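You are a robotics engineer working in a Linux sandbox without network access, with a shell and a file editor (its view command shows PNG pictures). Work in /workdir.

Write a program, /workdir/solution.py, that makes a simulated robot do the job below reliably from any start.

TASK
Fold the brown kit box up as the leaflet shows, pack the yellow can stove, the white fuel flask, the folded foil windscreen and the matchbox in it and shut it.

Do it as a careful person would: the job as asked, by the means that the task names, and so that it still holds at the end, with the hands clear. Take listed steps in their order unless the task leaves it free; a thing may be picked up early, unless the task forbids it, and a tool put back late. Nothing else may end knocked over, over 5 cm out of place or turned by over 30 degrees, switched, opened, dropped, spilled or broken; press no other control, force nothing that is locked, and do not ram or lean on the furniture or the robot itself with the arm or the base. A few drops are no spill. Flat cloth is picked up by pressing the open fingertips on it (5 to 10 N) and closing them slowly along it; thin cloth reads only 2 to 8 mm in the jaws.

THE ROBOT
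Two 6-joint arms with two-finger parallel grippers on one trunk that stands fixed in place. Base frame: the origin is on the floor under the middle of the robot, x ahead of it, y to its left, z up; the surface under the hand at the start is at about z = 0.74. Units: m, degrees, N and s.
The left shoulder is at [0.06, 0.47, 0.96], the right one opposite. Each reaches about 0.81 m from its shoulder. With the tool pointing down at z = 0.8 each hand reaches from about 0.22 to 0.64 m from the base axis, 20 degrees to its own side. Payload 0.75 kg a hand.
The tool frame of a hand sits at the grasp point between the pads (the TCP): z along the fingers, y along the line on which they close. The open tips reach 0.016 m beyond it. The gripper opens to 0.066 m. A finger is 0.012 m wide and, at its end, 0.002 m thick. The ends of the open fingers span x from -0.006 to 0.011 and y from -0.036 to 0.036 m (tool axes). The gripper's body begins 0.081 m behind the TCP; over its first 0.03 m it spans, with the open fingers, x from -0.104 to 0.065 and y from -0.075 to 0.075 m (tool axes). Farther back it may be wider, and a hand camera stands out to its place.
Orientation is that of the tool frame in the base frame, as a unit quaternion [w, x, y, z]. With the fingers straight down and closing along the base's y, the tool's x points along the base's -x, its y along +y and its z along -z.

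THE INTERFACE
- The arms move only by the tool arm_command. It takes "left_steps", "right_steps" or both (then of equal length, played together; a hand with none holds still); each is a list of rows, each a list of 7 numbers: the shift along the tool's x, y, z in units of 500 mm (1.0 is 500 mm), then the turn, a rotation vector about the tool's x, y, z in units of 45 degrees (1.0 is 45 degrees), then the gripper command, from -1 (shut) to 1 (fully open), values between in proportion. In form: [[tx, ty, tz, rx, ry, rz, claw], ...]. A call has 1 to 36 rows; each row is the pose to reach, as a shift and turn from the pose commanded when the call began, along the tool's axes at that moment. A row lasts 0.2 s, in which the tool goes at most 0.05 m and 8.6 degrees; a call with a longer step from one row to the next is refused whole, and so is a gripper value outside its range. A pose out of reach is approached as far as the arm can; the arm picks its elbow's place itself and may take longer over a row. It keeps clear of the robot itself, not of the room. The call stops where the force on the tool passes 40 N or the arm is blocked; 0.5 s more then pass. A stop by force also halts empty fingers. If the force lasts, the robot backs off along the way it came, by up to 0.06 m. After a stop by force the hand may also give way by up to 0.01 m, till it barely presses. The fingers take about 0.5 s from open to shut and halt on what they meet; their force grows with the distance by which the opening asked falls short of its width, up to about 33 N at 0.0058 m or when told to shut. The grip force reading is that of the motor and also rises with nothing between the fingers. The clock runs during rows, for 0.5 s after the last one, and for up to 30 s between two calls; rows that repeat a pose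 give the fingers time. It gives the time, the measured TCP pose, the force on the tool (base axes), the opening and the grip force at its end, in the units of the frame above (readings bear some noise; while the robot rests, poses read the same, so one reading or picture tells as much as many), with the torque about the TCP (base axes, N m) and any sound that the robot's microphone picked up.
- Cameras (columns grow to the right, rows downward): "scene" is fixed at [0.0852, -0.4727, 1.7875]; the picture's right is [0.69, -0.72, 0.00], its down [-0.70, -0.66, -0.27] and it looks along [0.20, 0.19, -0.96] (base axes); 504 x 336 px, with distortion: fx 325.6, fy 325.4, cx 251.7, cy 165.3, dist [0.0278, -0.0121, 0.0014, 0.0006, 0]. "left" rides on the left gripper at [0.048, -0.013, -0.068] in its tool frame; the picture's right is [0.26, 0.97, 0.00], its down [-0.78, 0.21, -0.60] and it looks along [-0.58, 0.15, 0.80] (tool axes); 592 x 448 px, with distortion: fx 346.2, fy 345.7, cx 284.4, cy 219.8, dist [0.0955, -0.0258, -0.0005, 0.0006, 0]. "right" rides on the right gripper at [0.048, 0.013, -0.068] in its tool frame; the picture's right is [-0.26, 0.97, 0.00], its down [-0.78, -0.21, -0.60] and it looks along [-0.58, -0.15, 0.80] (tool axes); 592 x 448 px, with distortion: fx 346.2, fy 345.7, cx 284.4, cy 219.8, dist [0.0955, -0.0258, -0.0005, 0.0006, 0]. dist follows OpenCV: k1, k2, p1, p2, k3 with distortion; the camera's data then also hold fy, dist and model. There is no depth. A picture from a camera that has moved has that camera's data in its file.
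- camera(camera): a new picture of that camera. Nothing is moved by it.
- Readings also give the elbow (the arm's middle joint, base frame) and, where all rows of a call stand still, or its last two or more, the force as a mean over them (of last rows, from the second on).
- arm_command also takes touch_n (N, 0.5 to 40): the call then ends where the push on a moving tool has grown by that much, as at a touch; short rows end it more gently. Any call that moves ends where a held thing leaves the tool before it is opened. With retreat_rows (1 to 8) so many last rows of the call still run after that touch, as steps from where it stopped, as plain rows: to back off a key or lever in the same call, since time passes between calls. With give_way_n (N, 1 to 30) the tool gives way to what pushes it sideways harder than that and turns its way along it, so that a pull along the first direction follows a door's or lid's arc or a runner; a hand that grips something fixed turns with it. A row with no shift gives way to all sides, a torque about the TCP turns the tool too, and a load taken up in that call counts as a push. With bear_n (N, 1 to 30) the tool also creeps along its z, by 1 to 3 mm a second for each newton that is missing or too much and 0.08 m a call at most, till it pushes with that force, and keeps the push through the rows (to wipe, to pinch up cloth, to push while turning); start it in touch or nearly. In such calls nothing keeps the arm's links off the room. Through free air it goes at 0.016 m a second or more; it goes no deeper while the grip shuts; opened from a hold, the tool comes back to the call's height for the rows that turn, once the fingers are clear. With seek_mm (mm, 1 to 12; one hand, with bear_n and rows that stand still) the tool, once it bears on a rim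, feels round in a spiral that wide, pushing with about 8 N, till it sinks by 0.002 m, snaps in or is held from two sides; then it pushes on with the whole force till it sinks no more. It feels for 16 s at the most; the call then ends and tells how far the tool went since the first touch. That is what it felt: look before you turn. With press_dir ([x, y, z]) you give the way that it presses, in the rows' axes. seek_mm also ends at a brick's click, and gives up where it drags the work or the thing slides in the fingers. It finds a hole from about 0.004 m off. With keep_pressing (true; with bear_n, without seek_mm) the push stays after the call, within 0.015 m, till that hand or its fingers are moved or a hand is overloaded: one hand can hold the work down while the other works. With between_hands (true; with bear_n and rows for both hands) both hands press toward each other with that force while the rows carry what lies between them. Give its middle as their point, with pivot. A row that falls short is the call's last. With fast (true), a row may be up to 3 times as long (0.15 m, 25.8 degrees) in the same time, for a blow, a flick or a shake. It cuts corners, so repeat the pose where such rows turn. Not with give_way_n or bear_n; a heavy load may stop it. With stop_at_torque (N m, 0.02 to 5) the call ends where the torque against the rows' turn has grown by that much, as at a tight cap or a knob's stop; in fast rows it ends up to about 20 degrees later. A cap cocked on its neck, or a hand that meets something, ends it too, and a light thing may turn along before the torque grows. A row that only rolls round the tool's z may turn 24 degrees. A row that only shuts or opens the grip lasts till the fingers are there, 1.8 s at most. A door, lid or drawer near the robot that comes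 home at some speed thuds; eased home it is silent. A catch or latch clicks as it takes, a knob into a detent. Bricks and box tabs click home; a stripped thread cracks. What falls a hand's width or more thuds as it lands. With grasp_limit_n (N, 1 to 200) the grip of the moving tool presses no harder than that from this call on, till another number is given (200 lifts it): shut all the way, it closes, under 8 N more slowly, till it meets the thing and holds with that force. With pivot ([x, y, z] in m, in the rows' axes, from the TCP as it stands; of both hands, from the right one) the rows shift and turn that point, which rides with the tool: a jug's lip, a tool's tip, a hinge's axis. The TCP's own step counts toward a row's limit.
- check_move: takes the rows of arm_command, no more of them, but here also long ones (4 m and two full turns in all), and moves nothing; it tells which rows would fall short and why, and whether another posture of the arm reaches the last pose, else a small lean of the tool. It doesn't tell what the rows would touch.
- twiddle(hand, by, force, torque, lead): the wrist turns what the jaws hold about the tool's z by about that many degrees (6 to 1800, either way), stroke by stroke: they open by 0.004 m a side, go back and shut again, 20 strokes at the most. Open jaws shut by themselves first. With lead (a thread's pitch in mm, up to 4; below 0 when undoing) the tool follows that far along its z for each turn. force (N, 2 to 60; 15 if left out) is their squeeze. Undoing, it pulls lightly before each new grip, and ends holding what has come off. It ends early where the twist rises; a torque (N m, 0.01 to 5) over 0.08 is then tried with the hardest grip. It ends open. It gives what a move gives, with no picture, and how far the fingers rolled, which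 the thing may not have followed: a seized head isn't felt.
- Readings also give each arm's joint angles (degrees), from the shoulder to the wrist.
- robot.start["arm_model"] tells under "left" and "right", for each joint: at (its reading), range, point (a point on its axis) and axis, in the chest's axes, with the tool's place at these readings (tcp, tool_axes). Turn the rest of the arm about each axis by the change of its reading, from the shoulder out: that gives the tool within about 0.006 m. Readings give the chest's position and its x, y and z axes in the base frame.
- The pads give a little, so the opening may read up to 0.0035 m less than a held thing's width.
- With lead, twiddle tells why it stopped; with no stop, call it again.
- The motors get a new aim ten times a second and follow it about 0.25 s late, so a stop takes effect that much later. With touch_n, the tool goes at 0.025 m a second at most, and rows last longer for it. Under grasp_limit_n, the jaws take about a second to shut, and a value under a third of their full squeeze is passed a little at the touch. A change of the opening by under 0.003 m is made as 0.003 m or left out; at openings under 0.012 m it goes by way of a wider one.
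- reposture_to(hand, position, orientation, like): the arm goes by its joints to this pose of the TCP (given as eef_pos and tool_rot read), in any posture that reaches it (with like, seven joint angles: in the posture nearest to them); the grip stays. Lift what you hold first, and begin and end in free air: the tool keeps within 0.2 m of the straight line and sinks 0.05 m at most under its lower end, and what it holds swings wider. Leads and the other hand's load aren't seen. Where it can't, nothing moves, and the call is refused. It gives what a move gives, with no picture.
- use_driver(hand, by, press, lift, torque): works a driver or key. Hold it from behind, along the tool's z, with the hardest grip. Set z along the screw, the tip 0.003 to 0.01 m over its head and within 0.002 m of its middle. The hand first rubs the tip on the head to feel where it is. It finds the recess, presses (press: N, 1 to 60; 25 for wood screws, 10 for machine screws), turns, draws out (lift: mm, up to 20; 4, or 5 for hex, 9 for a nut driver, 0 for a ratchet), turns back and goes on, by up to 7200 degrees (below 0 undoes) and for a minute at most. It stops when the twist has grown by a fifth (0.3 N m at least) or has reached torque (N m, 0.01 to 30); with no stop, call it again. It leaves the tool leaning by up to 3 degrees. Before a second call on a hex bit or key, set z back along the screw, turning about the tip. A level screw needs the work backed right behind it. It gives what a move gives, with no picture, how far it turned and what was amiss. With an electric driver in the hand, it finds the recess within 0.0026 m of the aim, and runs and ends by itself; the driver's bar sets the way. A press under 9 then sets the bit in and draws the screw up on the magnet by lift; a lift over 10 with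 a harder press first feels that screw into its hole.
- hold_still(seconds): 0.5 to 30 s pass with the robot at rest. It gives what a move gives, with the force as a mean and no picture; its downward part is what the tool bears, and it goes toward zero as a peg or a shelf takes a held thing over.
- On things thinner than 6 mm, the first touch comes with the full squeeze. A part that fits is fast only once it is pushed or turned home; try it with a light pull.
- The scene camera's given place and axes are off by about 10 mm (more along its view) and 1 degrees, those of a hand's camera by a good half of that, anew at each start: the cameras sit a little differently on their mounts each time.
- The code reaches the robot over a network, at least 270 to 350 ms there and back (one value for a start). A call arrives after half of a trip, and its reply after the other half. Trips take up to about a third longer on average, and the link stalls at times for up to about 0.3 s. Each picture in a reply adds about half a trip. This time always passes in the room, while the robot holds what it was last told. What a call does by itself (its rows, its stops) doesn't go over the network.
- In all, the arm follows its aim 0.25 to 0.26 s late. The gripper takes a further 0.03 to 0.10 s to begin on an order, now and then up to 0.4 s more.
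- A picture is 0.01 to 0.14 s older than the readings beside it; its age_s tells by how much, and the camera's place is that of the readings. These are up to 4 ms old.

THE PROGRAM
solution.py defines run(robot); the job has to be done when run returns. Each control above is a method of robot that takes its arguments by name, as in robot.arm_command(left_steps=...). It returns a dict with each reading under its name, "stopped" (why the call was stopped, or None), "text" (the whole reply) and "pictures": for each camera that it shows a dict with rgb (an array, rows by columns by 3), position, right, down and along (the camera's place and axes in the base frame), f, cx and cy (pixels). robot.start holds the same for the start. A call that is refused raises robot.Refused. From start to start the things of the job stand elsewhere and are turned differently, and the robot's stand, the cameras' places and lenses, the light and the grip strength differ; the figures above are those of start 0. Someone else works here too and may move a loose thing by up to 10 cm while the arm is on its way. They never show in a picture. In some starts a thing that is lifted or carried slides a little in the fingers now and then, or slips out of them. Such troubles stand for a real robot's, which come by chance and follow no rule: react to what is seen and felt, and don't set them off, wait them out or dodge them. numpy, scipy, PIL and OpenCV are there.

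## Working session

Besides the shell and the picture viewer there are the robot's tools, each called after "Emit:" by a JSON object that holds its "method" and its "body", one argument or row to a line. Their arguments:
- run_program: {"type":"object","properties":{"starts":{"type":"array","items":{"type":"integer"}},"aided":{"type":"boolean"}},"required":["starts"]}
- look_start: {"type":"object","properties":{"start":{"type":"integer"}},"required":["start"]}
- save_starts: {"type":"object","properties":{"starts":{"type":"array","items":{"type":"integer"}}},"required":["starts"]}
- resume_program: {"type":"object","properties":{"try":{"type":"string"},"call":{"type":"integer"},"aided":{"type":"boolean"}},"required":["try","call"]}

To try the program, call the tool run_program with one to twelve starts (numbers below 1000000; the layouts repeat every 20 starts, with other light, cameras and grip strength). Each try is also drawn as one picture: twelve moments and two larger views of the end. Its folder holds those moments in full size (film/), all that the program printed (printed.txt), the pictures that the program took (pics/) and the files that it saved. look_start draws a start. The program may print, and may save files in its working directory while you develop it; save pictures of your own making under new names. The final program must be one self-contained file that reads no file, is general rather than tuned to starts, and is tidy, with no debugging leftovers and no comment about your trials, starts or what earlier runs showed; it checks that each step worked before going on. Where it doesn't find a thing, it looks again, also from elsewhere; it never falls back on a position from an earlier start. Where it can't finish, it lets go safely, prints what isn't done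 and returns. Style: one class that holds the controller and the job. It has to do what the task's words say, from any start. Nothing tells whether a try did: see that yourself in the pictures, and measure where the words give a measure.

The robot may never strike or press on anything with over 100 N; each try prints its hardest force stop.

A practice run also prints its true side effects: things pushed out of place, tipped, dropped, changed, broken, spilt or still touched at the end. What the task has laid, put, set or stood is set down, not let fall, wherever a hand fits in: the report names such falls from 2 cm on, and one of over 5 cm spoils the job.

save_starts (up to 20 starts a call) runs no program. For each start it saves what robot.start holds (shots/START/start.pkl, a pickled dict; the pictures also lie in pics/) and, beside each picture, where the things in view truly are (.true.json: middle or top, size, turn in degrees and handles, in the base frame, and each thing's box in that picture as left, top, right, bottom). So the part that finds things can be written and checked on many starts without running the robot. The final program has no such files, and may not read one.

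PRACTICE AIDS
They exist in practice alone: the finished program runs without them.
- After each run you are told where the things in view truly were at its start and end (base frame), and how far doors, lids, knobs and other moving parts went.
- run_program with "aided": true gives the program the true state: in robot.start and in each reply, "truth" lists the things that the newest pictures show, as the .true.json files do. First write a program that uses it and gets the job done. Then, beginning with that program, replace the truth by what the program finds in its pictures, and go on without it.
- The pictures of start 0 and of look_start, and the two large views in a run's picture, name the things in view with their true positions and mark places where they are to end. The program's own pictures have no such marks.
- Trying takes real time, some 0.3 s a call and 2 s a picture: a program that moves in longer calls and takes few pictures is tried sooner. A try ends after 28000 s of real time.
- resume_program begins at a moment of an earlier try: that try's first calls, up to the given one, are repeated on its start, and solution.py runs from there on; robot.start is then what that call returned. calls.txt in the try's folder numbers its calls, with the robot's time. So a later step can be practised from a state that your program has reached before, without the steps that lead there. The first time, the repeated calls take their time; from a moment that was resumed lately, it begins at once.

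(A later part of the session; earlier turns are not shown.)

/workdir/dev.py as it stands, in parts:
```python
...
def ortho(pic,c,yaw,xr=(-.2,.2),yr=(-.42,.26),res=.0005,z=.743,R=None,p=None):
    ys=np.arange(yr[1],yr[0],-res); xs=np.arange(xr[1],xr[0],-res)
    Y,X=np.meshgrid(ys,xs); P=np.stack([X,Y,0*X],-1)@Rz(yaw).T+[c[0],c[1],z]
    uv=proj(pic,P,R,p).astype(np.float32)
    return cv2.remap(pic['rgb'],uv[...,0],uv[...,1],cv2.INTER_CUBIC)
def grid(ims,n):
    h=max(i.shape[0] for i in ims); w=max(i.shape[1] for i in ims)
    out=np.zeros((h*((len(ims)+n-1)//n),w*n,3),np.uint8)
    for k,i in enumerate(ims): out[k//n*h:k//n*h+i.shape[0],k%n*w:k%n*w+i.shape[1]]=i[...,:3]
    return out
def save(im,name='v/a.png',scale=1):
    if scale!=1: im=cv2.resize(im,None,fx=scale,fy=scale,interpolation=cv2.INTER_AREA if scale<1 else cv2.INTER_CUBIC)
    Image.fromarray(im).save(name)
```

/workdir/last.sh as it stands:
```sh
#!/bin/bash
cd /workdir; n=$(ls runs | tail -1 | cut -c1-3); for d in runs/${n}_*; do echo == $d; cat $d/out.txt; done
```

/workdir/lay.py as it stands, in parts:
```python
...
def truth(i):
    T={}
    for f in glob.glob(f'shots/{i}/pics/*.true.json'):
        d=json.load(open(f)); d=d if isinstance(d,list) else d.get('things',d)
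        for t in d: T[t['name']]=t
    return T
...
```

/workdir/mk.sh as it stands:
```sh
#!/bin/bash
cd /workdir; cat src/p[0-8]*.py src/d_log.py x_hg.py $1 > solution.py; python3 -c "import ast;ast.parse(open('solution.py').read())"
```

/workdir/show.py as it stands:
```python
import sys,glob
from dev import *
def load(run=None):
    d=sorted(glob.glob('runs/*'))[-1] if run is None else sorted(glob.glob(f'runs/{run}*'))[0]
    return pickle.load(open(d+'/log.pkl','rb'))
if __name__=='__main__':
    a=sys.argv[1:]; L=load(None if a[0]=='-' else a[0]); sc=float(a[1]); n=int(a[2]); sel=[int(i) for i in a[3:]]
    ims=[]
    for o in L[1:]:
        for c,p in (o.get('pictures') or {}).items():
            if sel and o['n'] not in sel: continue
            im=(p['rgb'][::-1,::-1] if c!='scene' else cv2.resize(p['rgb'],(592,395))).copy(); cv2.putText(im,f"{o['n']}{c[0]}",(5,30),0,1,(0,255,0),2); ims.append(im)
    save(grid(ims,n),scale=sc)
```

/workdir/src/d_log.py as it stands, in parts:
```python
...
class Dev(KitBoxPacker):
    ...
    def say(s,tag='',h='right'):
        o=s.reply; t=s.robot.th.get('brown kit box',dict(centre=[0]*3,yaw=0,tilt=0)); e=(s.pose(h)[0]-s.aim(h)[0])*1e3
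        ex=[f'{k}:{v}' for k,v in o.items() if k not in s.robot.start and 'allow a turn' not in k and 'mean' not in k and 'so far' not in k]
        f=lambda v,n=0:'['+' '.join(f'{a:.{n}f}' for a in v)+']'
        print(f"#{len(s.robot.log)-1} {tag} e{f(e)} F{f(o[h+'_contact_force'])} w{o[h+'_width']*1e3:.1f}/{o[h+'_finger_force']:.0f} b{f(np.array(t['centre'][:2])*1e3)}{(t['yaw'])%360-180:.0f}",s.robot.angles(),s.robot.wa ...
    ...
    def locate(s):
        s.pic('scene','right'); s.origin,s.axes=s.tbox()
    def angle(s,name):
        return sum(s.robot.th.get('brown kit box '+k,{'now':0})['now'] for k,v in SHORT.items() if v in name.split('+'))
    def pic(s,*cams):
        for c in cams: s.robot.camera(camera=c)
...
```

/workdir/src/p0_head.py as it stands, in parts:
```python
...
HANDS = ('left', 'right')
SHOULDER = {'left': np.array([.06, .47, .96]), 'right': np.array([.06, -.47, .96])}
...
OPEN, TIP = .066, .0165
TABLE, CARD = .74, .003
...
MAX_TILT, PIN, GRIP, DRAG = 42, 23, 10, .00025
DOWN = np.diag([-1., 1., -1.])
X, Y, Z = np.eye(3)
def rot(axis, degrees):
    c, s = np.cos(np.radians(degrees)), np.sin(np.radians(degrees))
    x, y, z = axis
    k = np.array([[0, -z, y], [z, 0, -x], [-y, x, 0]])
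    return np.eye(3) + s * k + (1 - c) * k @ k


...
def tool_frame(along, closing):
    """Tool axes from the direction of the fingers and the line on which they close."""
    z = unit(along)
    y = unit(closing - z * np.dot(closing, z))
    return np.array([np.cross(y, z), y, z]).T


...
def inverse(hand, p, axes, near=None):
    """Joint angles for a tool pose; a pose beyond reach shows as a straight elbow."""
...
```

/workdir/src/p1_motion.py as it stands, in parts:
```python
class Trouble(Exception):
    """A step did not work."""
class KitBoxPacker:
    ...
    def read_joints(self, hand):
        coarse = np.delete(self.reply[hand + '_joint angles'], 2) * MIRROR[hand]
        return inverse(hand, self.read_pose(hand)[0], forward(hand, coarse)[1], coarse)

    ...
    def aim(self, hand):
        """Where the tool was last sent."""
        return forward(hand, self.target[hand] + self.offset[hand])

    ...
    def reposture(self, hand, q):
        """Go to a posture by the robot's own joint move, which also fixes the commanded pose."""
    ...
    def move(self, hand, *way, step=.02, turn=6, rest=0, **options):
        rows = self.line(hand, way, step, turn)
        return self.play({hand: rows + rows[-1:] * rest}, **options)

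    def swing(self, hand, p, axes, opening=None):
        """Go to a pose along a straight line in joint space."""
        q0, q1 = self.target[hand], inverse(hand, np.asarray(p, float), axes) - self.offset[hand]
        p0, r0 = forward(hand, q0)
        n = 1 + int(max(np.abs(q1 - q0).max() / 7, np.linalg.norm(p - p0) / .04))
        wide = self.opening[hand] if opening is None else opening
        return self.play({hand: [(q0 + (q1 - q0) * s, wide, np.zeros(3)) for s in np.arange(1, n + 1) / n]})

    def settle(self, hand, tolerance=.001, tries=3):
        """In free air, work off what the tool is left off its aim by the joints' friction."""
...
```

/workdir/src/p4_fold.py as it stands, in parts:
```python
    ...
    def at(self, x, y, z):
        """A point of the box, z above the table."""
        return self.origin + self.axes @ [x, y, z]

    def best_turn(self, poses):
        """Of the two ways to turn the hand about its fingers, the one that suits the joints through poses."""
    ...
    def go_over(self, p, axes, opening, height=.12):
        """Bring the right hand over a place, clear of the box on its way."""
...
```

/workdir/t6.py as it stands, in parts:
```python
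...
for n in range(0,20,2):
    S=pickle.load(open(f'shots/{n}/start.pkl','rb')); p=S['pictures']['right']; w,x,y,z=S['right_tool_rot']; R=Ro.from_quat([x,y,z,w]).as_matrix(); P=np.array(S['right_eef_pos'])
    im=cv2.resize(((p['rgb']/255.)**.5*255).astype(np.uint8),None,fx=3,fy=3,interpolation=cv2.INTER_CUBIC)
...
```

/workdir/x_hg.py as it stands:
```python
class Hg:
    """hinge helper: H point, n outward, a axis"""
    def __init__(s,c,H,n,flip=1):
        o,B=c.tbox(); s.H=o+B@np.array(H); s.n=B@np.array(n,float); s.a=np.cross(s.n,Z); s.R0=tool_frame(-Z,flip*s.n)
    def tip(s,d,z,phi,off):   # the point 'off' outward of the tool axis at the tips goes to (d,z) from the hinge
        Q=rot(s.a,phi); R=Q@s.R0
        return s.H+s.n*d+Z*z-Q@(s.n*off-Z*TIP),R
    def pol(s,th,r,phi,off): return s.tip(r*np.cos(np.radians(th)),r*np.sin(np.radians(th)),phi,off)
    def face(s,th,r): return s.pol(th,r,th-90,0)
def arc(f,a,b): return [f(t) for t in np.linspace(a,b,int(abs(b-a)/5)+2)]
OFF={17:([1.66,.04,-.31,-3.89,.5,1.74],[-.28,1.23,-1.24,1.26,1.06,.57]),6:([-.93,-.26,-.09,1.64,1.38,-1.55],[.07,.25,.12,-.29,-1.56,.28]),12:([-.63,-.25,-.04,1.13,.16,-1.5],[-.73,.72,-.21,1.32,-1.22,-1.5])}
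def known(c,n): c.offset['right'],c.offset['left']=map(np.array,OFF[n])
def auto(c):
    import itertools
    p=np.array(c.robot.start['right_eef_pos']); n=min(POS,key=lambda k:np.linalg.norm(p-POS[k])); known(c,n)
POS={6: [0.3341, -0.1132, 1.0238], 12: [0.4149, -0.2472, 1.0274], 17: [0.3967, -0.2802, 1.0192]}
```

```bash
cd /workdir && ./last.sh | cut -c1-130
```

```text
== runs/074_start17
#19  to 0 tilt -2 w 52 e[-0 -1 -1] F[8 -7 22] w50.4/8 b[439 -380]-1 SR=89 SL=89 eLB=81 fl=2   
#20  to 5 tilt 4 w 51 e[-0 0 -1] F[7 -7 19] w50.1/8 b[439 -380]-1 fl=9   
#21  to 25 tilt 22 w 51 e[-1 4 -2] F[5 -4 25] w49.0/10 b[439 -380]-1 fl=26   
#22  to 45 tilt 40 w 50 e[-0 9 -3] F[-2 1 37] w43.5/0 b[439 -380]-1 fl=9   
#34  to 28 tilt 14 w 61 e[-3 2 -1] F[2 -2 15] w59.6/8 b[436 -373]-2 eRB=81 fl=28   
#35  to 47 tilt 28 w 58 e[-2 3 -1] F[-1 -0 22] w53.6/6 b[436 -373]-2 fl=45   
#36  to 62 tilt 39 w 56 e[-2 1 -2] F[2 -2 26] w48.8/7 b[436 -373]-2 fl=54   
#39  released e[-1 1 -4] F[0 -0 -5] w64.2/0 b[435 -367]-2 fl=29   
#49  to 48 tilt 12 w 59 e[-3 2 -0] F[3 -2 11] w52.4/5 b[435 -362]-2 fl=48   
#50  to 67 tilt 24 w 54 e[-3 2 -2] F[4 -4 17] w47.1/0 b[435 -362]-2 fl=64   
#51  to 86 tilt 33 w 47 e[-3 -2 -1] F[2 -4 25] w40.9/0 b[435 -362]-2 fl=81   
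#52  to 106 tilt 41 w 37 e[-3 -6 -1] F[4 -6 19] w32.9/0 b[435 -362]-2 fl=98   
#53  to 120 tilt 42 w 27 e[-3 -6 -1] F[0 -6 19] w21.4/0 b[435 -361]-2 fl=114   
#54  to 134 tilt 42 w 18 e[-3 -6 -1] F[3 -6 20] w13.6/0 b[435 -361]-2 fl=124   
#55  to 149 tilt 42 w 15 e[-3 -6 -1] F[1 -5 16] w10.3/0 b[435 -361]-2 fl=132   
#58  released e[-0 1 -4] F[0 0 -6] w66.0/0 b[436 -355]-2 fl=78   
#65 slid e[-0 6 -0] F[7 4 4] w0.0/6 b[420 -378]0 F=90 T=88 I=91   
#76  to 97 tilt 32 w 52 e[-2 1 -1] F[-0 2 20] w47.4/0 b[420 -374]0 fl=100   
#77  to 117 tilt 42 w 41 e[-1 0 -1] F[2 -1 16] w36.1/0 b[420 -374]0 fl=118   
#78  to 136 tilt 42 w 29 e[-2 -2 -1] F[-1 -3 14] w23.7/0 b[420 -374]0 fl=136   
#79  to 150 tilt 42 w 22 e[-2 -2 -1] F[4 -4 15] w16.8/0 b[420 -374]0 fl=150   
#80  to 165 tilt 42 w 15 e[-2 -3 -1] F[4 -3 16] w11.0/0 b[420 -374]0 fl=161   
#83  released e[-1 1 -5] F[1 0 -4] w65.5/0 b[420 -370]0 fl=97   
#101  to 0 tilt -2 w 49 e[1 -0 -0] F[11 -3 21] w48.8/8 b[418 -369]-1 wL=3   
#102  to 6 tilt 4 w 49 e[-1 -0 -1] F[12 -3 21] w48.5/8 b[418 -369]-1 wL=9   
#103  to 25 tilt 22 w 48 e[-4 -0 -2] F[11 -5 24] w47.4/9 b[418 -369]-1 wL=27   
#104  to 45 tilt 39 w 47 e[-4 0 -1] F[1 6 23] w42.8/8 b[418 -369]-1 wL=41   
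#107  released e[-1 -1 -7] F[0 -1 -5] w64.2/0 b[416 -368]-2 wL=19   
#117  to 39 tilt 12 w 61 e[-4 2 -1] F[5 -2 14] w60.5/9 b[411 -365]-3 wL=35   
#118  to 59 tilt 25 w 57 e[-3 2 -2] F[5 -2 14] w50.6/6 b[410 -364]-3 wL=49   
#119  to 78 tilt 37 w 51 e[1 1 -1] F[13 -0 13] w45.8/5 b[410 -364]-3 wL=61   
#120  to 98 tilt 42 w 42 e[5 1 2] F[16 -2 17] w44.2/9 b[404 -363]-3 wL=66   
#121  to 117 tilt 42 w 29 e[6 1 5] F[11 2 29] w39.6/19 b[397 -361]-4 wL=60   
#122  to 137 tilt 42 w 19 e[9 1 9] F[11 0 25] w39.3/19 b[396 -361]-4 wL=61   
#123  to 152 tilt 42 w 15 e[10 1 10] F[9 1 25] w39.1/18 b[396 -361]-4    
#126  released e[-1 1 -6] F[0 -1 -5] w65.5/0 b[396 -361]-4 wL=33   
#136 slid e[-3 4 -0] F[-12 7 19] w0.0/0 b[415 -383]1    
#147  to 52 tilt 11 w 58 e[-3 2 -1] F[6 -2 11] w52.2/5 b[413 -381]0 wL=51   
#148  to 72 tilt 19 w 51 e[-1 2 -1] F[10 -3 12] w46.9/3 b[411 -381]-1 wL=64   
#149  to 91 tilt 26 w 42 e[1 4 -1] F[9 -2 12] w40.0/3 b[406 -380]-1 wL=73   
#150  to 111 tilt 42 w 36 e[2 3 -1] F[7 1 22] w30.4/0 b[405 -380]-1 wL=99   
#151  to 125 tilt 42 w 26 e[1 3 -1] F[8 0 21] w20.0/0 b[405 -380]-1 wL=113   
#152  to 140 tilt 42 w 19 e[2 3 -1] F[9 0 18] w13.8/0 b[404 -380]-1 wL=120   
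#153  to 154 tilt 42 w 15 e[2 3 -1] F[7 2 19] w10.1/0 b[404 -380]-1 wL=125   
#156  released e[-1 0 -7] F[0 -1 -5] w65.8/0 b[402 -380]-1 wL=71   
#166  to 91 tilt 26 w 51 e[-3 2 -1] F[2 -1 9] w46.7/0 b[401 -379]-2 wL=96   
#167  to 110 tilt 42 w 43 e[-1 1 -1] F[2 2 21] w37.7/0 b[401 -379]-2 wL=116   
#168  to 130 tilt 42 w 29 e[0 1 -1] F[6 -0 16] w23.9/0 b[401 -379]-2 wL=136   
#169  to 150 tilt 42 w 21 e[1 1 0] F[6 -1 17] w17.7/0 b[401 -379]-2 wL=149   
#170  to 165 tilt 42 w 14 e[2 0 -0] F[7 -1 13] w10.3/0 b[401 -379]-2 wL=162   
#173  released e[-1 -0 -5] F[1 -1 -6] w66.0/0 b[399 -379]-2 wL=97   
#193  to 0 tilt -1 w 49 e[1 -1 -0] F[-5 1 24] w47.8/8 b[401 -379]-1 wR=2   
#194  to 10 tilt 9 w 48 e[3 -1 -0] F[-6 2 23] w47.6/9 b[401 -379]-1 wR=12   
#195  to 30 tilt 26 w 48 e[8 -1 -1] F[-6 4 26] w46.5/8 b[401 -379]-1 wR=30   
#196  to 45 tilt 39 w 47 e[8 -1 -1] F[-3 2 26] w42.1/10 b[401 -379]-1 wR=40   
#199  released e[0 0 -0] F[1 1 -4] w66.0/0 b[401 -378]-1 wR=20   
#209  to 39 tilt 12 w 61 e[3 -0 -0] F[-3 3 20] w61.6/9 b[402 -378]-1 wR=38   
#210  to 59 tilt 24 w 57 e[6 -0 -0] F[-4 3 23] w57.5/8 b[402 -378]-1 wR=56   
#211  to 78 tilt 37 w 52 e[6 -0 -0] F[-4 2 27] w50.4/8 b[402 -379]-1 wR=73   
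#212  to 98 tilt 42 w 42 e[-2 -0 2] F[-11 4 27] w46.5/8 b[402 -379]-1 wR=82   
#213  to 118 tilt 42 w 29 e[-2 -0 -1] F[-10 2 14] w23.7/0 b[402 -379]-1 wR=114   
#214  to 137 tilt 42 w 19 e[-4 -0 -1] F[-11 3 16] w14.3/0 b[402 -379]-1 wR=125   
#215  to 152 tilt 42 w 15 e[-4 -1 -0] F[-12 2 18] w10.8/2 b[402 -379]-1 wR=134   
#218  released e[0 0 -1] F[0 1 -5] w66.0/0 b[405 -378]0 wR=80   
#228  to 98 tilt 33 w 48 e[3 -1 -1] F[-5 1 16] w43.9/0 b[407 -378]0 wR=103   
#229  to 117 tilt 42 w 38 e[2 -1 -1] F[-7 2 19] w33.4/0 b[407 -378]0 wR=120   
#230  to 136 tilt 42 w 27 e[-0 -0 -1] F[-9 2 18] w22.1/0 b[406 -378]0 wR=137   
#231  to 150 tilt 42 w 21 e[-1 -0 -1] F[-9 2 15] w15.9/0 b[407 -378]0 wR=150   
#232  to 165 tilt 42 w 14 e[-2 -1 -1] F[-11 3 18] w10.1/1 b[407 -378]0 wR=160   
#235  released e[-1 -1 -1] F[-0 -0 -5] w66.0/0 b[409 -377]0 wR=96   
#240 end e[-0 -1 -2] F[-7 1 -1] w66.0/0 b[409 -377]0  F~93 z1  
```

```bash
cd /workdir
cat > t7.py <<'E'
import pickle,json,glob,numpy as np
for n in range(20):
    T={}
    for f in glob.glob(f'shots/{n}/pics/*.true.json'):
        d=json.load(open(f))
        for t in (d if isinstance(d,list) else d.get('things',d.get('truth',[]))): T[t['name']]=t
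    b=T.get('kit goods board'); s=f"{n:2d} board {b['centre'][0]:.2f},{b['centre'][1]:.2f},{b['yaw']:4.0f} " if b else f'{n} -'
    for k in ('yellow can stove','white fuel flask','folded foil windscreen','matchbox'):
        t=T.get(k)
        if not t: s+=' | ?'; continue
        c=np.array(t['centre'][:2]); a=np.radians(b['yaw']); d=c-b['centre'][:2]; loc=[d@[np.cos(a),np.sin(a)],d@[-np.sin(a),np.cos(a)]]
        s+=f" | {loc[0]*1e3:3.0f},{loc[1]*1e3:4.0f} {(t['yaw']-b['yaw'])%360:3.0f} R{np.linalg.norm(c-[.06,-.47])*100:.0f} L{np.linalg.norm(c-[.06,.47])*100:.0f}"
    print(s)
for k in ('kit goods board','yellow can stove','white fuel flask','folded foil windscreen','matchbox'): print(T[k])
E
python3 t7.py; cat lay.py | head -30; python3 show.py - 0.9 2 238 239 240
```

```text
 0 board 0.40,0.02,  30  | -40,  85   0 R60 L47 |   1,  -5   0 R59 L57 |  -1, -90   0 R56 L65 |  45,  85  90 R68 L49
 1 board 0.42,0.12,  33  | -40,  86   0 R69 L41 |  -1,  -4   0 R68 L51 |  -1, -89   0 R65 L59 |  45,  85  90 R77 L43
 2 board 0.46,0.10, 134  | -40,  86   0 R60 L59 |  -1,  -5   0 R70 L55 |  -1, -90   0 R78 L56 |  46,  85  90 R62 L50
 3 board 0.46,0.05, 120  | -40,  85   0 R56 L60 |   1,  -5   0 R66 L58 |   1, -90   0 R74 L60 |  45,  85  90 R60 L52
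 4 board 0.47,0.04,-179  | -41,  85   0 R62 L68 |  -0,  -5   0 R66 L59 |   0, -90   0 R73 L53 |  44,  85  90 R56 L63
 5 board 0.50,0.12, 124  | -40,  85   0 R64 L58 |   0,  -5   0 R74 L56 |  -0, -90   0 R82 L60 |  45,  85  90 R68 L50
 6 board 0.42,0.17, 160  | -40,  86   0 R66 L54 |  -0,  -5   0 R74 L47 |  -0, -90   0 R83 L45 |  46,  85  90 R65 L46
from dev import *
import glob
ims=[]
def truth(i):
    T={}
    for f in glob.glob(f'shots/{i}/pics/*.true.json'):
        d=json.load(open(f)); d=d if isinstance(d,list) else d.get('things',d)
        for t in d: T[t['name']]=t
    return T
if __name__=='__main__':
  names=set()
  for i in range(20):
    s=pickle.load(open(f'shots/{i}/start.pkl','rb')); T=truth(i); names|=set(T)
    im=ortho(s['pictures']['scene'],(0,0),0,xr=(0,.9),yr=(-1,.45),res=.003,z=.74).copy()
    px=lambda x,y:(int((.45-y)/.003),int((.9-x)/.003))
    from t_track import E
    b=T['brown kit box']; B=Rz(b['yaw']-180)[:2,:2]
    for a,c,k in E:
        if k=='o': cv2.line(im,px(*(B@a+b['centre'][:2])),px(*(B@c+b['centre'][:2])),(255,0,0),1)
    cv2.circle(im,px(.06,-.47),int(.585/.003),(0,255,255),1); cv2.circle(im,px(.06,.47),int(.75/.003),(0,255,0),1)
    cv2.putText(im,str(i),(5,25),0,.9,(0,255,0),2); ims.append(im)
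  save(grid(ims,4)); print([n for n in names if not n.startswith('brown')])Traceback (most recent call last):
  File "/workdir/t7.py", line 11, in <module>
    c=np.array(t['centre'][:2]); a=np.radians(b['yaw']); d=c-b['centre'][:2]; loc=[d@[np.cos(a),np.sin(a)],d@[-np.sin(a),np.cos(a)]]
                                              ~^^^^^^^
TypeError: 'NoneType' object is not subscriptable
```

View /workdir/v/a.png

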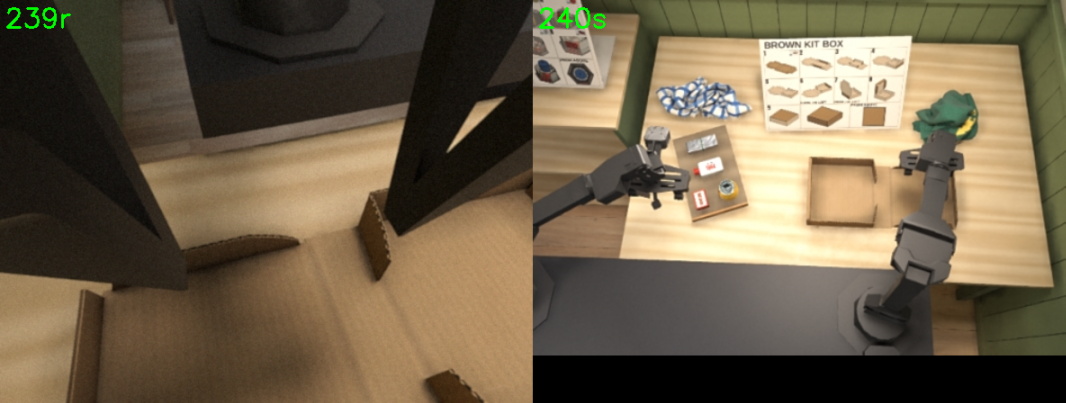

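```bash
cd /workdir && cat > t7.py <<'E'
from lay import *
ims=[]
for n in range(20):
    T=truth(n); s=f"{n:2d}"
    for k in ('yellow can stove','white fuel flask','folded foil windscreen','matchbox'):
        t=T.get(k)
        if not t: s+=' | ?'; continue
        c=np.array(t['centre'][:2])
        s+=f" | {c[0]*100:3.0f},{c[1]*100:3.0f} {t['yaw']:4.0f} R{np.linalg.norm(c-[.06,-.47])*100:.0f} L{np.linalg.norm(c-[.06,.47])*100:.0f}"
    print(s)
    S=pickle.load(open(f'shots/{n}/start.pkl','rb'))
    im=ortho(S['pictures']['scene'],(0,0),0,xr=(.1,.75),yr=(-.35,.45),res=.003,z=.745).copy(); px=lambda x,y:(int((.45-y)/.003),int((.75-x)/.003))
    cv2.circle(im,px(.06,-.47),int(.6/.003),(0,255,255),1); cv2.circle(im,px(.06,.47),int(.6/.003),(0,255,0),1); cv2.putText(im,str(n),(5,25),0,.9,(0,255,0),2); ims.append(im)
save(grid(ims,5))
T=truth(0)
for k in ('kit goods board','yellow can stove','white fuel flask','folded foil windscreen','matchbox'): print(T[k])
E
python3 t7.py
```

```text
 0 |  32,  8   30 R60 L47 |  40,  2   30 R59 L57 |  44, -6   30 R56 L65 |  39, 12  120 R68 L49
 1 |  34, 17   33 R69 L41 |  42, 11   33 R68 L51 |  47,  4   33 R65 L59 |  41, 21  123 R77 L43
 2 |  43,  1  134 R60 L59 |  46, 10  134 R70 L55 |  52, 16  134 R78 L56 |  37,  7 -136 R62 L50
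 3 |  40, -3  120 R56 L60 |  46,  5  120 R66 L58 |  53, 10  120 R74 L60 |  36,  4 -150 R60 L52
 4 |  51, -4 -179 R62 L68 |  47,  5 -179 R66 L59 |  47, 13 -179 R73 L53 |  42, -4  -89 R56 L63
 5 |  45,  4  124 R64 L58 |  50, 12  124 R74 L56 |  58, 17  124 R82 L60 |  40, 11 -146 R68 L50
 6 |  43,  8  160 R66 L54 |  42, 18  160 R74 L47 |  45, 26  160 R83 L45 |  35, 11 -110 R65 L46
 7 |  51,  5  138 R68 L62 |  54, 14  138 R78 L58 |  60, 20  138 R86 L60 |  44, 10 -132 R69 L53
 8 |  30, 12    1 R64 L42 |  34,  3    1 R58 L52 |  34, -5    1 R51 L60 |  39, 12   91 R68 L48
 9 |  56, 23  -50 R86 L55 |  52, 14  -50 R76 L56 |  45,  8  -50 R68 L55 |  61, 16   40 R84 L63
10 |  41, -1  131 R58 L60 |  45,  8  131 R68 L55 |  52, 14  131 R76 L57 |  36,  5 -139 R60 L51
11 |  38,  8  118 R64 L51 |  44, 16  118 R74 L49 |  52, 20  118 R81 L53 |  34, 16 -152 R69 L42
12 |  60,  8 -105 R77 L67 |  50,  6 -105 R69 L60 |  42,  8 -105 R66 L53 |  58, -1  -15 R69 L70
13 |  56, 18  -88 R82 L57 |  47, 14  -88 R73 L52 |  38, 14  -88 R69 L46 |  56, 10    2 R76 L62
14 |  35, 14   81 R67 L44 |  44, 16   81 R74 L49 |  53, 15   81 R77 L57 |  36, 22  171 R75 L39
15 |  34, 20   24 R72 L40 |  42, 13   24 R70 L49 |  45,  5   24 R65 L57 |  42, 23  114 R79 L43
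16 |  39, 18   -5 R73 L44 |  42,  8   -5 R66 L53 |  42,  0   -5 R59 L59 |  48, 17   85 R76 L51
17 |  40, -4  110 R55 L62 |  47,  2  110 R64 L61 |  55,  5  110 R72 L65 |  37,  4 -160 R59 L54
18 |  39, -9  120 R50 L65 |  45, -1  120 R60 L61 |  52,  4  120 R68 L63 |  34, -1 -150 R54 L56
19 |  54, 26 -109 R87 L52 |  44, 25 -109 R82 L44 |  36, 28 -109 R81 L35 |  51, 18  -19 R79 L54
{'name': 'kit goods board', 'centre': [0.397, 0.021, 0.75], 'size': [0.17, 0.28, 0.021], 'yaw': 30.0, 'tilt': 0, 'foot_top_z': [0.74, 0.761], 'box': [10, -18, 409, 220]}
{'name': 'yellow can stove', 'centre': [0.32, 0.075, 0.772], 'size': [0.058, 0.058, 0.045], 'yaw': 30.0, 'tilt': 0, 'foot_top_z': [0.749, 0.794], 'box': [271, -12, 357, 67]}
{'name': 'white fuel flask', 'centre': [0.4, 0.017, 0.761], 'size': [0.086, 0.046, 0.024], 'yaw': 30.0, 'tilt': 0, 'foot_top_z': [0.749, 0.773], 'box': [169, 44, 255, 160]}
{'name': 'folded foil windscreen', 'centre': [0.441, -0.057, 0.758], 'size': [0.095, 0.04, 0.018], 'yaw': 30.0, 'tilt': 0, 'foot_top_z': [0.749, 0.767], 'box': [73, 73, 177, 186]}
{'name': 'matchbox', 'centre': [0.394, 0.117, 0.757], 'size': [0.053, 0.036, 0.017], 'yaw': 120.0, 'tilt': 0, 'foot_top_z': [0.749, 0.766], 'box': [300, 93, 371, 157]}
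```

View /workdir/v/a.png

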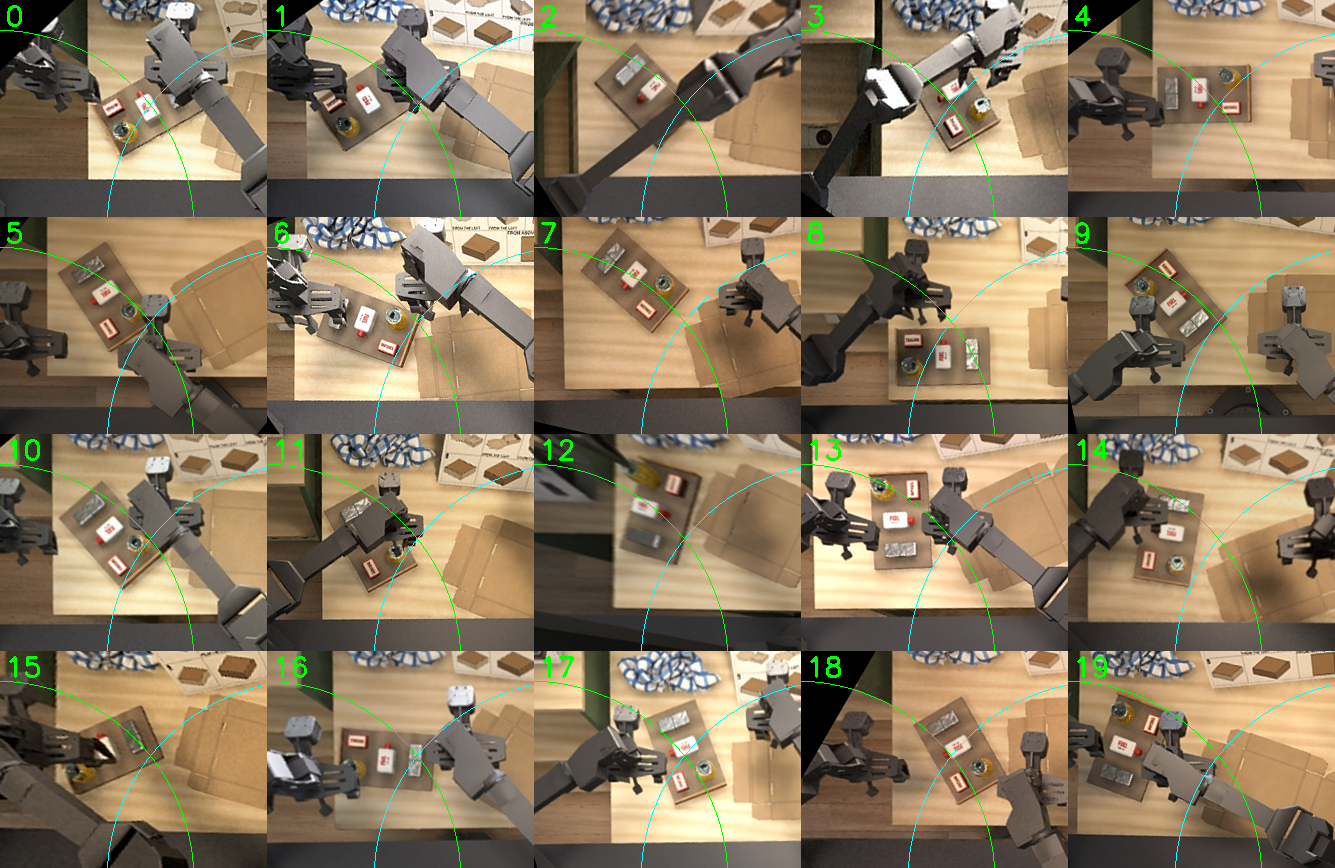

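```bash
cd /workdir && mkdir -p old && mv src/p5_front.py old/ && cat > src/p6_pack.py <<'E'

    # ------------------------------------------------------------------ packing
    def grip_pose(self, centre, yaw, size, pitch, roll=0):
        """The tool round a good whose length lies at yaw, its tips just clear of what the good stands on."""
        axes = rot(Z, yaw) @ rot(X, roll) @ rot(Y, pitch) @ DOWN
        low = max(size[2] - .028, .004) + .005 * abs(np.sin(np.radians(pitch))) + OPEN / 2 * abs(np.sin(np.radians(roll)))
        return centre + Z * (low - size[2] / 2) - axes @ [.0025, 0, TIP] + axes[:, 2] * .004 * abs(pitch) / 45, axes

    def reach_cost(self, hand, p, axes):
        """How awkward a pose is for the arm, with room to lift; infinite out of reach."""
        qs = [inverse(hand, p + Z * z, axes) for z in (0, .09)]
        margin = min(map(joint_margin, qs))
        return np.inf if margin < 2 or min(q[4] for q in qs) < 18 else 20 / margin

    def grips(self, hand, name, pitches):
        """The ways in which the hand can take the good: (cost, yaw, pitch, roll), the best first."""
        centre, yaw = self.goods[name]
        size, ways = GOODS[name][0], []
        for turn in range(0, 360, 15 if size[0] == size[1] else 180):
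            for pitch in pitches:
                for roll in (0, -6, 6, -12, 12):
                    p, axes = self.grip_pose(centre, yaw + turn, size, pitch, roll)
                    cost = self.reach_cost(hand, p, axes) + abs(pitch) / 10 + abs(roll) / 3
                    if cost < np.inf and self.fingers_clear(name, centre, yaw + turn):
                        ways.append((cost, yaw + turn, pitch, roll))
        return sorted(ways)

    def fingers_clear(self, name, centre, yaw):
        across = rot(Z, yaw)[:, 1]
        return all(self.gap(other, centre + side * across * (OPEN / 2 + .004)) > .007
                   for other in self.goods if other != name for side in (-1, 1))

    def gap(self, name, point):
        """How far a point is from a good, seen from above."""
        centre, yaw = self.goods[name]
        local = np.abs((point - centre) @ rot(Z, yaw))[:2] - np.array(GOODS[name][0][:2]) / 2
        return np.linalg.norm(np.maximum(local, 0))

    def travel(self, hand, p, axes, opening=None):
        """Go over a place at the carrying height."""
        now, r = self.aim(hand)
        if now[2] < CARRY - .01:
            self.move(hand, ([*now[:2], CARRY], r), step=.025)
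        self.swing(hand, [*p[:2], CARRY], axes, opening)
        if hand in self.adrift:
            self.reposture(hand, self.target[hand])

    def take(self, hand, name, yaw, pitch, roll):
        """Pick the good up; returns whether it is in the hand."""
        size, force = GOODS[name]
        turn = yaw - self.goods[name][1]
        p, axes = self.grip_pose(self.goods[name][0], yaw, size, pitch, roll)
        self.travel(hand, p, axes, OPEN)
        for _ in range(2):
            self.move(hand, (p + Z * (size[2] + .025), axes))
            self.settle(hand)
            if not self.spot(hand, name):
                return False
            aimed = p
            p, axes = self.grip_pose(self.goods[name][0], yaw if size[0] == size[1] else self.goods[name][1] + turn, size, pitch, roll)
            if np.linalg.norm(p - aimed) > .03:
                return False
            if np.linalg.norm(p - aimed) < .006:
                break
        self.move(hand, (p + Z * min(size[2], .032), axes), step=.01)
        self.settle(hand)
        if self.move(hand, (p, axes), step=.008, rest=1):
            return False
        self.say('down', hand)
        self.move(hand, (None, None, 0), grasp_limit_n=force, rest=6)
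        self.say('gripped', hand)
        if abs(self.reply[hand + '_width'] - size[1] + .001) > .005:
            self.move(hand, (None, None, OPEN), rest=2)
            return False
        self.move(hand, ([*p[:2], CARRY],), step=.015)
        return self.holds(hand, name)

    def holds(self, hand, name):
        return self.reply[hand + '_width'] > GOODS[name][0][1] - .008

    def put(self, hand, name, centre, yaw, pitch):
        """Set the good down; returns whether it stayed in the hand till then."""
        size = GOODS[name][0]
        p, axes = self.grip_pose(centre, yaw, size, pitch)
        self.travel(hand, p, axes)
        self.settle(hand, .002)
        if not self.holds(hand, name):
            return False
        self.move(hand, (p + Z * .015,), step=.012)
        self.settle(hand, .002, 1)
        self.move(hand, (p - Z * .001,), step=.005, rest=1)
        self.say('set', hand)
        self.move(hand, (None, None, min(size[1] + .012, OPEN)), rest=3)
        self.move(hand, (p + Z * .03,), ([*p[:2], CARRY],), step=.015)
        self.goods[name] = centre, yaw
        return True

    def relay(self, name):
        """Bring a good that the right hand can't pack from where it is to a free spot that it reaches well."""
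        size, plans = GOODS[name][0], []
        spots = self.free_spots(name)
        for hand in HANDS:
            for cost, yaw, pitch, roll in self.grips(hand, name, range(-40, 41, 10))[:12]:
                for spot in spots:
                    centre = spot + Z * size[2] / 2
                    for new_yaw in range(0, 360, 30):
                        second = min(self.reach_cost('right', *self.grip_pose(centre, new_yaw + t, size, 0)) for t in (0, 180))
                        first = self.reach_cost(hand, *self.grip_pose(centre, new_yaw, size, pitch))
                        if first + second < np.inf and self.fingers_clear(name, centre, new_yaw):
                            plans.append((cost + first + second, hand, (yaw, pitch, roll), (centre, new_yaw, pitch)))
        if not plans:
            raise Trouble(f'the {name} is out of reach')
        _, hand, grip, place = min(plans, key=lambda plan: plan[0])
        self.park('right' if hand == 'left' else 'left')
        if self.take(hand, name, *grip):
            self.put(hand, name, *place)
        self.park(hand)

    def park(self, hand):
        p, r = self.aim(hand)
        if np.linalg.norm(p - PARK[hand]) > .02:
            if p[2] < CARRY - .01:
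                self.move(hand, ([*p[:2], CARRY], r), step=.025)
            self.swing(hand, PARK[hand], DOWN, OPEN)

    def pack_one(self, name):
        size = GOODS[name][0]
        ways = self.grips('right', name, (-10, 0, 10))
        if not ways:
            return self.relay(name)
        _, yaw, pitch, roll = ways[0]
        self.park('left')
        self.locate()
        if self.take('right', name, yaw, pitch, roll):
            centre = self.at(*BERTHS[name], CARD + size[2] / 2)
            along = np.degrees(np.arctan2(self.axes[1, 0], self.axes[0, 0]))
            yaw = min((along, along + 180), key=lambda a: self.reach_cost('right', *self.grip_pose(centre, a, size, pitch)))
            self.put('right', name, centre, yaw, pitch)

    def packed(self, name):
        return np.abs((self.goods[name][0] - self.origin) @ self.axes)[:2].max() < .08

    def pack(self):
        for _ in range(20):
            self.survey()
            left = [name for name in GOODS if not self.packed(name)]
            if not left:
                return
            self.pack_one(min(left, key=lambda name: np.linalg.norm(self.goods[name][0] - SHOULDER['right'])))
        raise Trouble('the goods are not all packed')
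E
python3 - <<'E'
s=open('/workdir/src/p0_head.py').read()
s=s.replace("DOWN = np.diag","""CARRY = TABLE + .105
PARK = {'left': np.array([.33, .30, .96]), 'right': np.array([.36, -.47, .96])}
# length, width and height of each good, and the force to grip it with
GOODS = {'stove': ((.058, .058, .045), 10), 'flask': ((.086, .046, .024), 8),
         'windscreen': ((.095, .04, .018), 4), 'matchbox': ((.053, .036, .017), 4)}
BERTHS = {'stove': (-.05, -.038), 'flask': (.036, -.04), 'windscreen': (.032, .04), 'matchbox': (-.054, .04)}
DOWN = np.diag""")
open('/workdir/src/p0_head.py','w').write(s)
s=open('/workdir/src/d_log.py').read()
s=s.replace("    def pic(s,*cams):","""    NAMES={'stove':'yellow can stove','flask':'white fuel flask','windscreen':'folded foil windscreen','matchbox':'matchbox'}
    def survey(s):
        s.locate(); s.goods={k:(np.array(s.robot.th[v]['centre']),s.robot.th[v]['yaw']) for k,v in s.NAMES.items()}
    def spot(s,hand,name):
        s.pic(hand); t=s.robot.th[s.NAMES[name]]; old=s.goods[name][1]; s.goods[name]=np.array(t['centre']),old+(t['yaw']-old+90)%180-90; return True
    def free_spots(s,name):
        b=s.robot.th['kit goods board']; r=np.hypot(*GOODS[name][0][:2])/2+.008; out=[]
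        for x in np.arange(.30,.44,.02):
            for y in np.arange(-.18,.1,.02):
                p=np.array([x,y,TABLE]); d=np.abs((p-b['centre'])@rot(Z,b['yaw']))[:2]-[.085,.135]
                if min(s.gap(o,p) for o in GOODS if o!=name)<r: continue
                if d.max()<-r: out.append(p+Z*.009)
                elif np.linalg.norm(np.maximum(d,0))>r+.005: out.append(p)
        return sorted(out,key=lambda p:max(np.linalg.norm(p-SHOULDER[h]) for h in HANDS))[:6]
    def pic(s,*cams):""")
open('/workdir/src/d_log.py','w').write(s)
E
cat > e18.py <<'E'
def job(c):
    known(c,17); c.tips=lambda t:None
    for h in HANDS: c.reposture(h,c.read_joints(h))
    c.park('left'); c.pic('scene','left')
    c.pack(); c.park('right'); c.pic('scene','right')
E
./mk.sh e18.py
```

```text
(no output)
```

Emit:
{"method": "resume_program", "body": {
  "try": "074_start17",
  "call": 944,
  "aided": true
}}

```text
start 17: the program ran to its end; ended at 2071 s after 133 calls; force stops 0; side effects: none; picture: runs/075_start17/film.png
truly, at the start (base frame, m): brown kit box middle [0.409, -0.329, 0.741], turned -179.0 degrees; yellow can stove middle [0.402, -0.044, 0.772], turned 110.0 degrees; brown kit box inside top [0.409, -0.331, 0.743], turned -179.0 degrees; white fuel flask middle [0.473, 0.025, 0.761], turned 110.0 degrees; folded foil windscreen middle [0.553, 0.054, 0.758], turned 110.0 degrees; matchbox middle [0.373, 0.036, 0.757], turned -160.0 degrees; brown kit box front wall middle [0.407, -0.206, 0.741], turned to -0.0 degrees (shut 90.0, open 0.0); brown kit box wall top middle [0.406, -0.176, 0.741], turned to -0.0 degrees (shut 90.0, open 0.0); brown kit box right side middle [0.286, -0.331, 0.741], turned to 0.0 degrees (shut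 90.0, open 0.0); brown kit box inner wall middle [0.405, -0.146, 0.741], turned to -0.0 degrees (shut 90.0, open 0.0); brown kit box right front ear middle [0.284, -0.209, 0.741], turned to -0.0 degrees (shut 90.0, open 0.0); brown kit box left side middle [0.532, -0.326, 0.741], turned to 0.0 degrees (shut 90.0, open 0.0); brown kit box left front ear middle [0.53, -0.204, 0.741], turned to -0.0 degrees (shut 90.0, open 0.0); brown kit box back wall middle [0.412, -0.452, 0.741], turned to -0.0 degrees (shut 90.0, open 0.0); brown kit box right back ear middle [0.289, -0.454, 0.741], turned to 0.0 degrees (shut 90.0, open 0.0); brown kit box left back ear middle [0.535, -0.449, 0.741], turned to 0.0 degrees (shut 90.0, open 0.0)
truly, at the end (base frame, m): brown kit box middle [0.409, -0.377, 0.741], turned -180.0 degrees; yellow can stove middle [0.354, -0.416, 0.766], turned -149.0 degrees; brown kit box inside top [0.409, -0.378, 0.743], turned -180.0 degrees; white fuel flask middle [0.441, -0.419, 0.755], turned -179.0 degrees; folded foil windscreen middle [0.439, -0.338, 0.752], turned -179.0 degrees; matchbox middle [0.353, -0.338, 0.751], turned -180.0 degrees; brown kit box right back ear middle [0.341, -0.475, 0.768], turned to 80.7 degrees (shut 90.0, open 0.0); brown kit box right side middle [0.312, -0.377, 0.768], turned to 89.1 degrees (shut 90.0, open 0.0); brown kit box left back ear middle [0.477, -0.475, 0.768], turned to 80.7 degrees (shut 90.0, open 0.0); brown kit box back wall middle [0.409, -0.5, 0.742], turned to 0.0 degrees (shut 90.0, open 0.0); brown kit box right lid wing middle [0.319, -0.621, 0.762], turned to 96.1 degrees (shut 90.0, open 0.0); brown kit box wall top middle [0.409, -0.283, 0.795], turned to 87.8 degrees (shut 90.0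, open 0.0); brown kit box left side middle [0.506, -0.377, 0.768], turned to 89.1 degrees (shut 90.0, open 0.0); brown kit box lid middle [0.409, -0.618, 0.742], turned to -0.0 degrees (shut 90.0, open 0.0); brown kit box inner wall middle [0.409, -0.287, 0.769], turned to 91.4 degrees (shut 90.0, open 0.0); brown kit box left lid wing middle [0.499, -0.621, 0.762], turned to 97.1 degrees (shut 90.0, open 0.0)
truly, parts that move: brown kit box front wall turns from 90 (shut) to 0 (open) degrees: -0 at the start, -0 to 89.5 on the way, 89.5 at the end; brown kit box wall top turns from 90 (shut) to 0 (open) degrees: -0 at the start, -0 to 88.2 on the way, 87.8 at the end; brown kit box right side turns from 90 (shut) to 0 (open) degrees: 0 at the start, 0 to 89.2 on the way, 89.1 at the end; brown kit box inner wall turns from 90 (shut) to 0 (open) degrees: -0 at the start, -0 to 91.4 on the way, 91.4 at the end; brown kit box right front ear turns from 90 (shut) to 0 (open) degrees: -0 at the start, -0 to 89.6 on the way, 89.6 at the end; brown kit box left side turns from 90 (shut) to 0 (open) degrees: 0 at the start, 0 to 89.2 on the way, 89.1 at the end; brown kit box left front ear turns from 90 (shut) to 0 (open) degrees: -0 at the start, -0 to -0 on the way, -0 at the end; brown kit box back wall turns from 90 (shut) to 0 (open) degrees: -0 at the start, -0.1 to -0 on the way, 0 at the end
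```

```bash
cd /workdir && ./last.sh | cut -c1-200
```

```text
== runs/075_start17
#20 down e[-0 -1 2] F[0 1 4] w66.0/0 b[409 -377]0 F=90 T=88 I=91 SR=89 SL=89 eRB=81 eLB=81   
#21 gripped e[-0 -1 1] F[1 1 5] w56.4/10 b[409 -377]0    
#26 set e[-3 -1 -0] F[-0 -0 8] w56.4/9 b[409 -377]0 wR=96   
#55 down e[-1 0 -0] F[3 3 5] w66.0/0 b[409 -377]0  F~93 z-1  
#56 gripped e[-3 1 -0] F[5 5 6] w35.7/5 b[409 -377]0  F~93 z-1  
#60 set e[-2 -1 -0] F[1 1 4] w35.7/5 b[409 -377]0 wL=97 F~93 z-1  
#77 down e[-1 -2 1] F[-10 -11 6] w65.5/0 b[409 -377]0  F~93 z-1  
#78 gripped e[-0 1 -1] F[9 9 4] w48.3/8 b[409 -377]0  F~93 z-1  
#83 set e[-1 -2 1] F[-3 0 7] w45.5/6 b[409 -377]0 fl=97 F~93 z-1  
#97 down e[-1 -0 -1] F[-10 9 4] w66.0/0 b[409 -377]0  F~93 z-1  
#98 gripped e[2 -2 0] F[5 -2 3] w38.4/6 b[409 -377]0  F~93 z-1  
#104 set e[1 -2 2] F[-7 8 6] w38.4/5 b[409 -377]0  F~93 z-1  
#119 down e[0 -0 0] F[1 1 2] w65.5/0 b[409 -377]0    
#120 gripped e[-1 -2 -0] F[-9 -11 4] w38.4/5 b[409 -377]0    
#126 set e[1 0 0] F[-0 -0 3] w38.4/5 b[409 -377]0    
```

```bash
cd /workdir
cat > e19.py <<'E'
def lid_pt(c,b,l,s=.1825,out=0):
    b,f=np.radians([b,b+l])
    return c.at(0,-.0965-.053*np.cos(b)-s*np.cos(f)-out*np.sin(f),.0015+.053*np.sin(b)+s*np.sin(f)-out*np.cos(f))
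def raise_lid(c,top=90):
    h='right'; c.locate(); fl=c.angle('fl')
    def pose(phi,depth=.024):
        t=min(phi+fl-90,48); r=c.axes@rot(X,-t)
        return lid_pt(c,.53*phi,.47*phi)+r@[0,0,depth+TIP],r@tool_frame(-Z,Y)@turn
    turn=np.eye(3); turn=c.best_turn([pose(a) for a in range(0,top,10)])
    c.go_over(*pose(0,.07),.04); c.move(h,pose(0,.07),pose(0)); c.move(h,(None,None,0),grasp_limit_n=12,rest=3); c.say('grip')
    for part in np.array_split(np.arange(5,top+1,5),4):
        c.move(h,*[pose(a) for a in part],step=.012,rest=1); c.pic('scene','right'); c.say(f'{part[-1]}')
    c.reply=c.robot.hold_still(seconds=10)
    c.move(h,*[pose(a) for a in np.arange(top,34,-5)],step=.012); c.pic('scene'); c.say('back')
    c.move(h,(None,None,.03),rest=2); c.move(h,pose(35,.08)); c.pic('scene','right'); c.say('released')
def job(c):
    known(c,17); c.tips=lambda t:None; h='right'; c.reposture(h,c.read_joints(h))
    raise_lid(c)
E
./mk.sh e19.py
```

```text
(no output)
```

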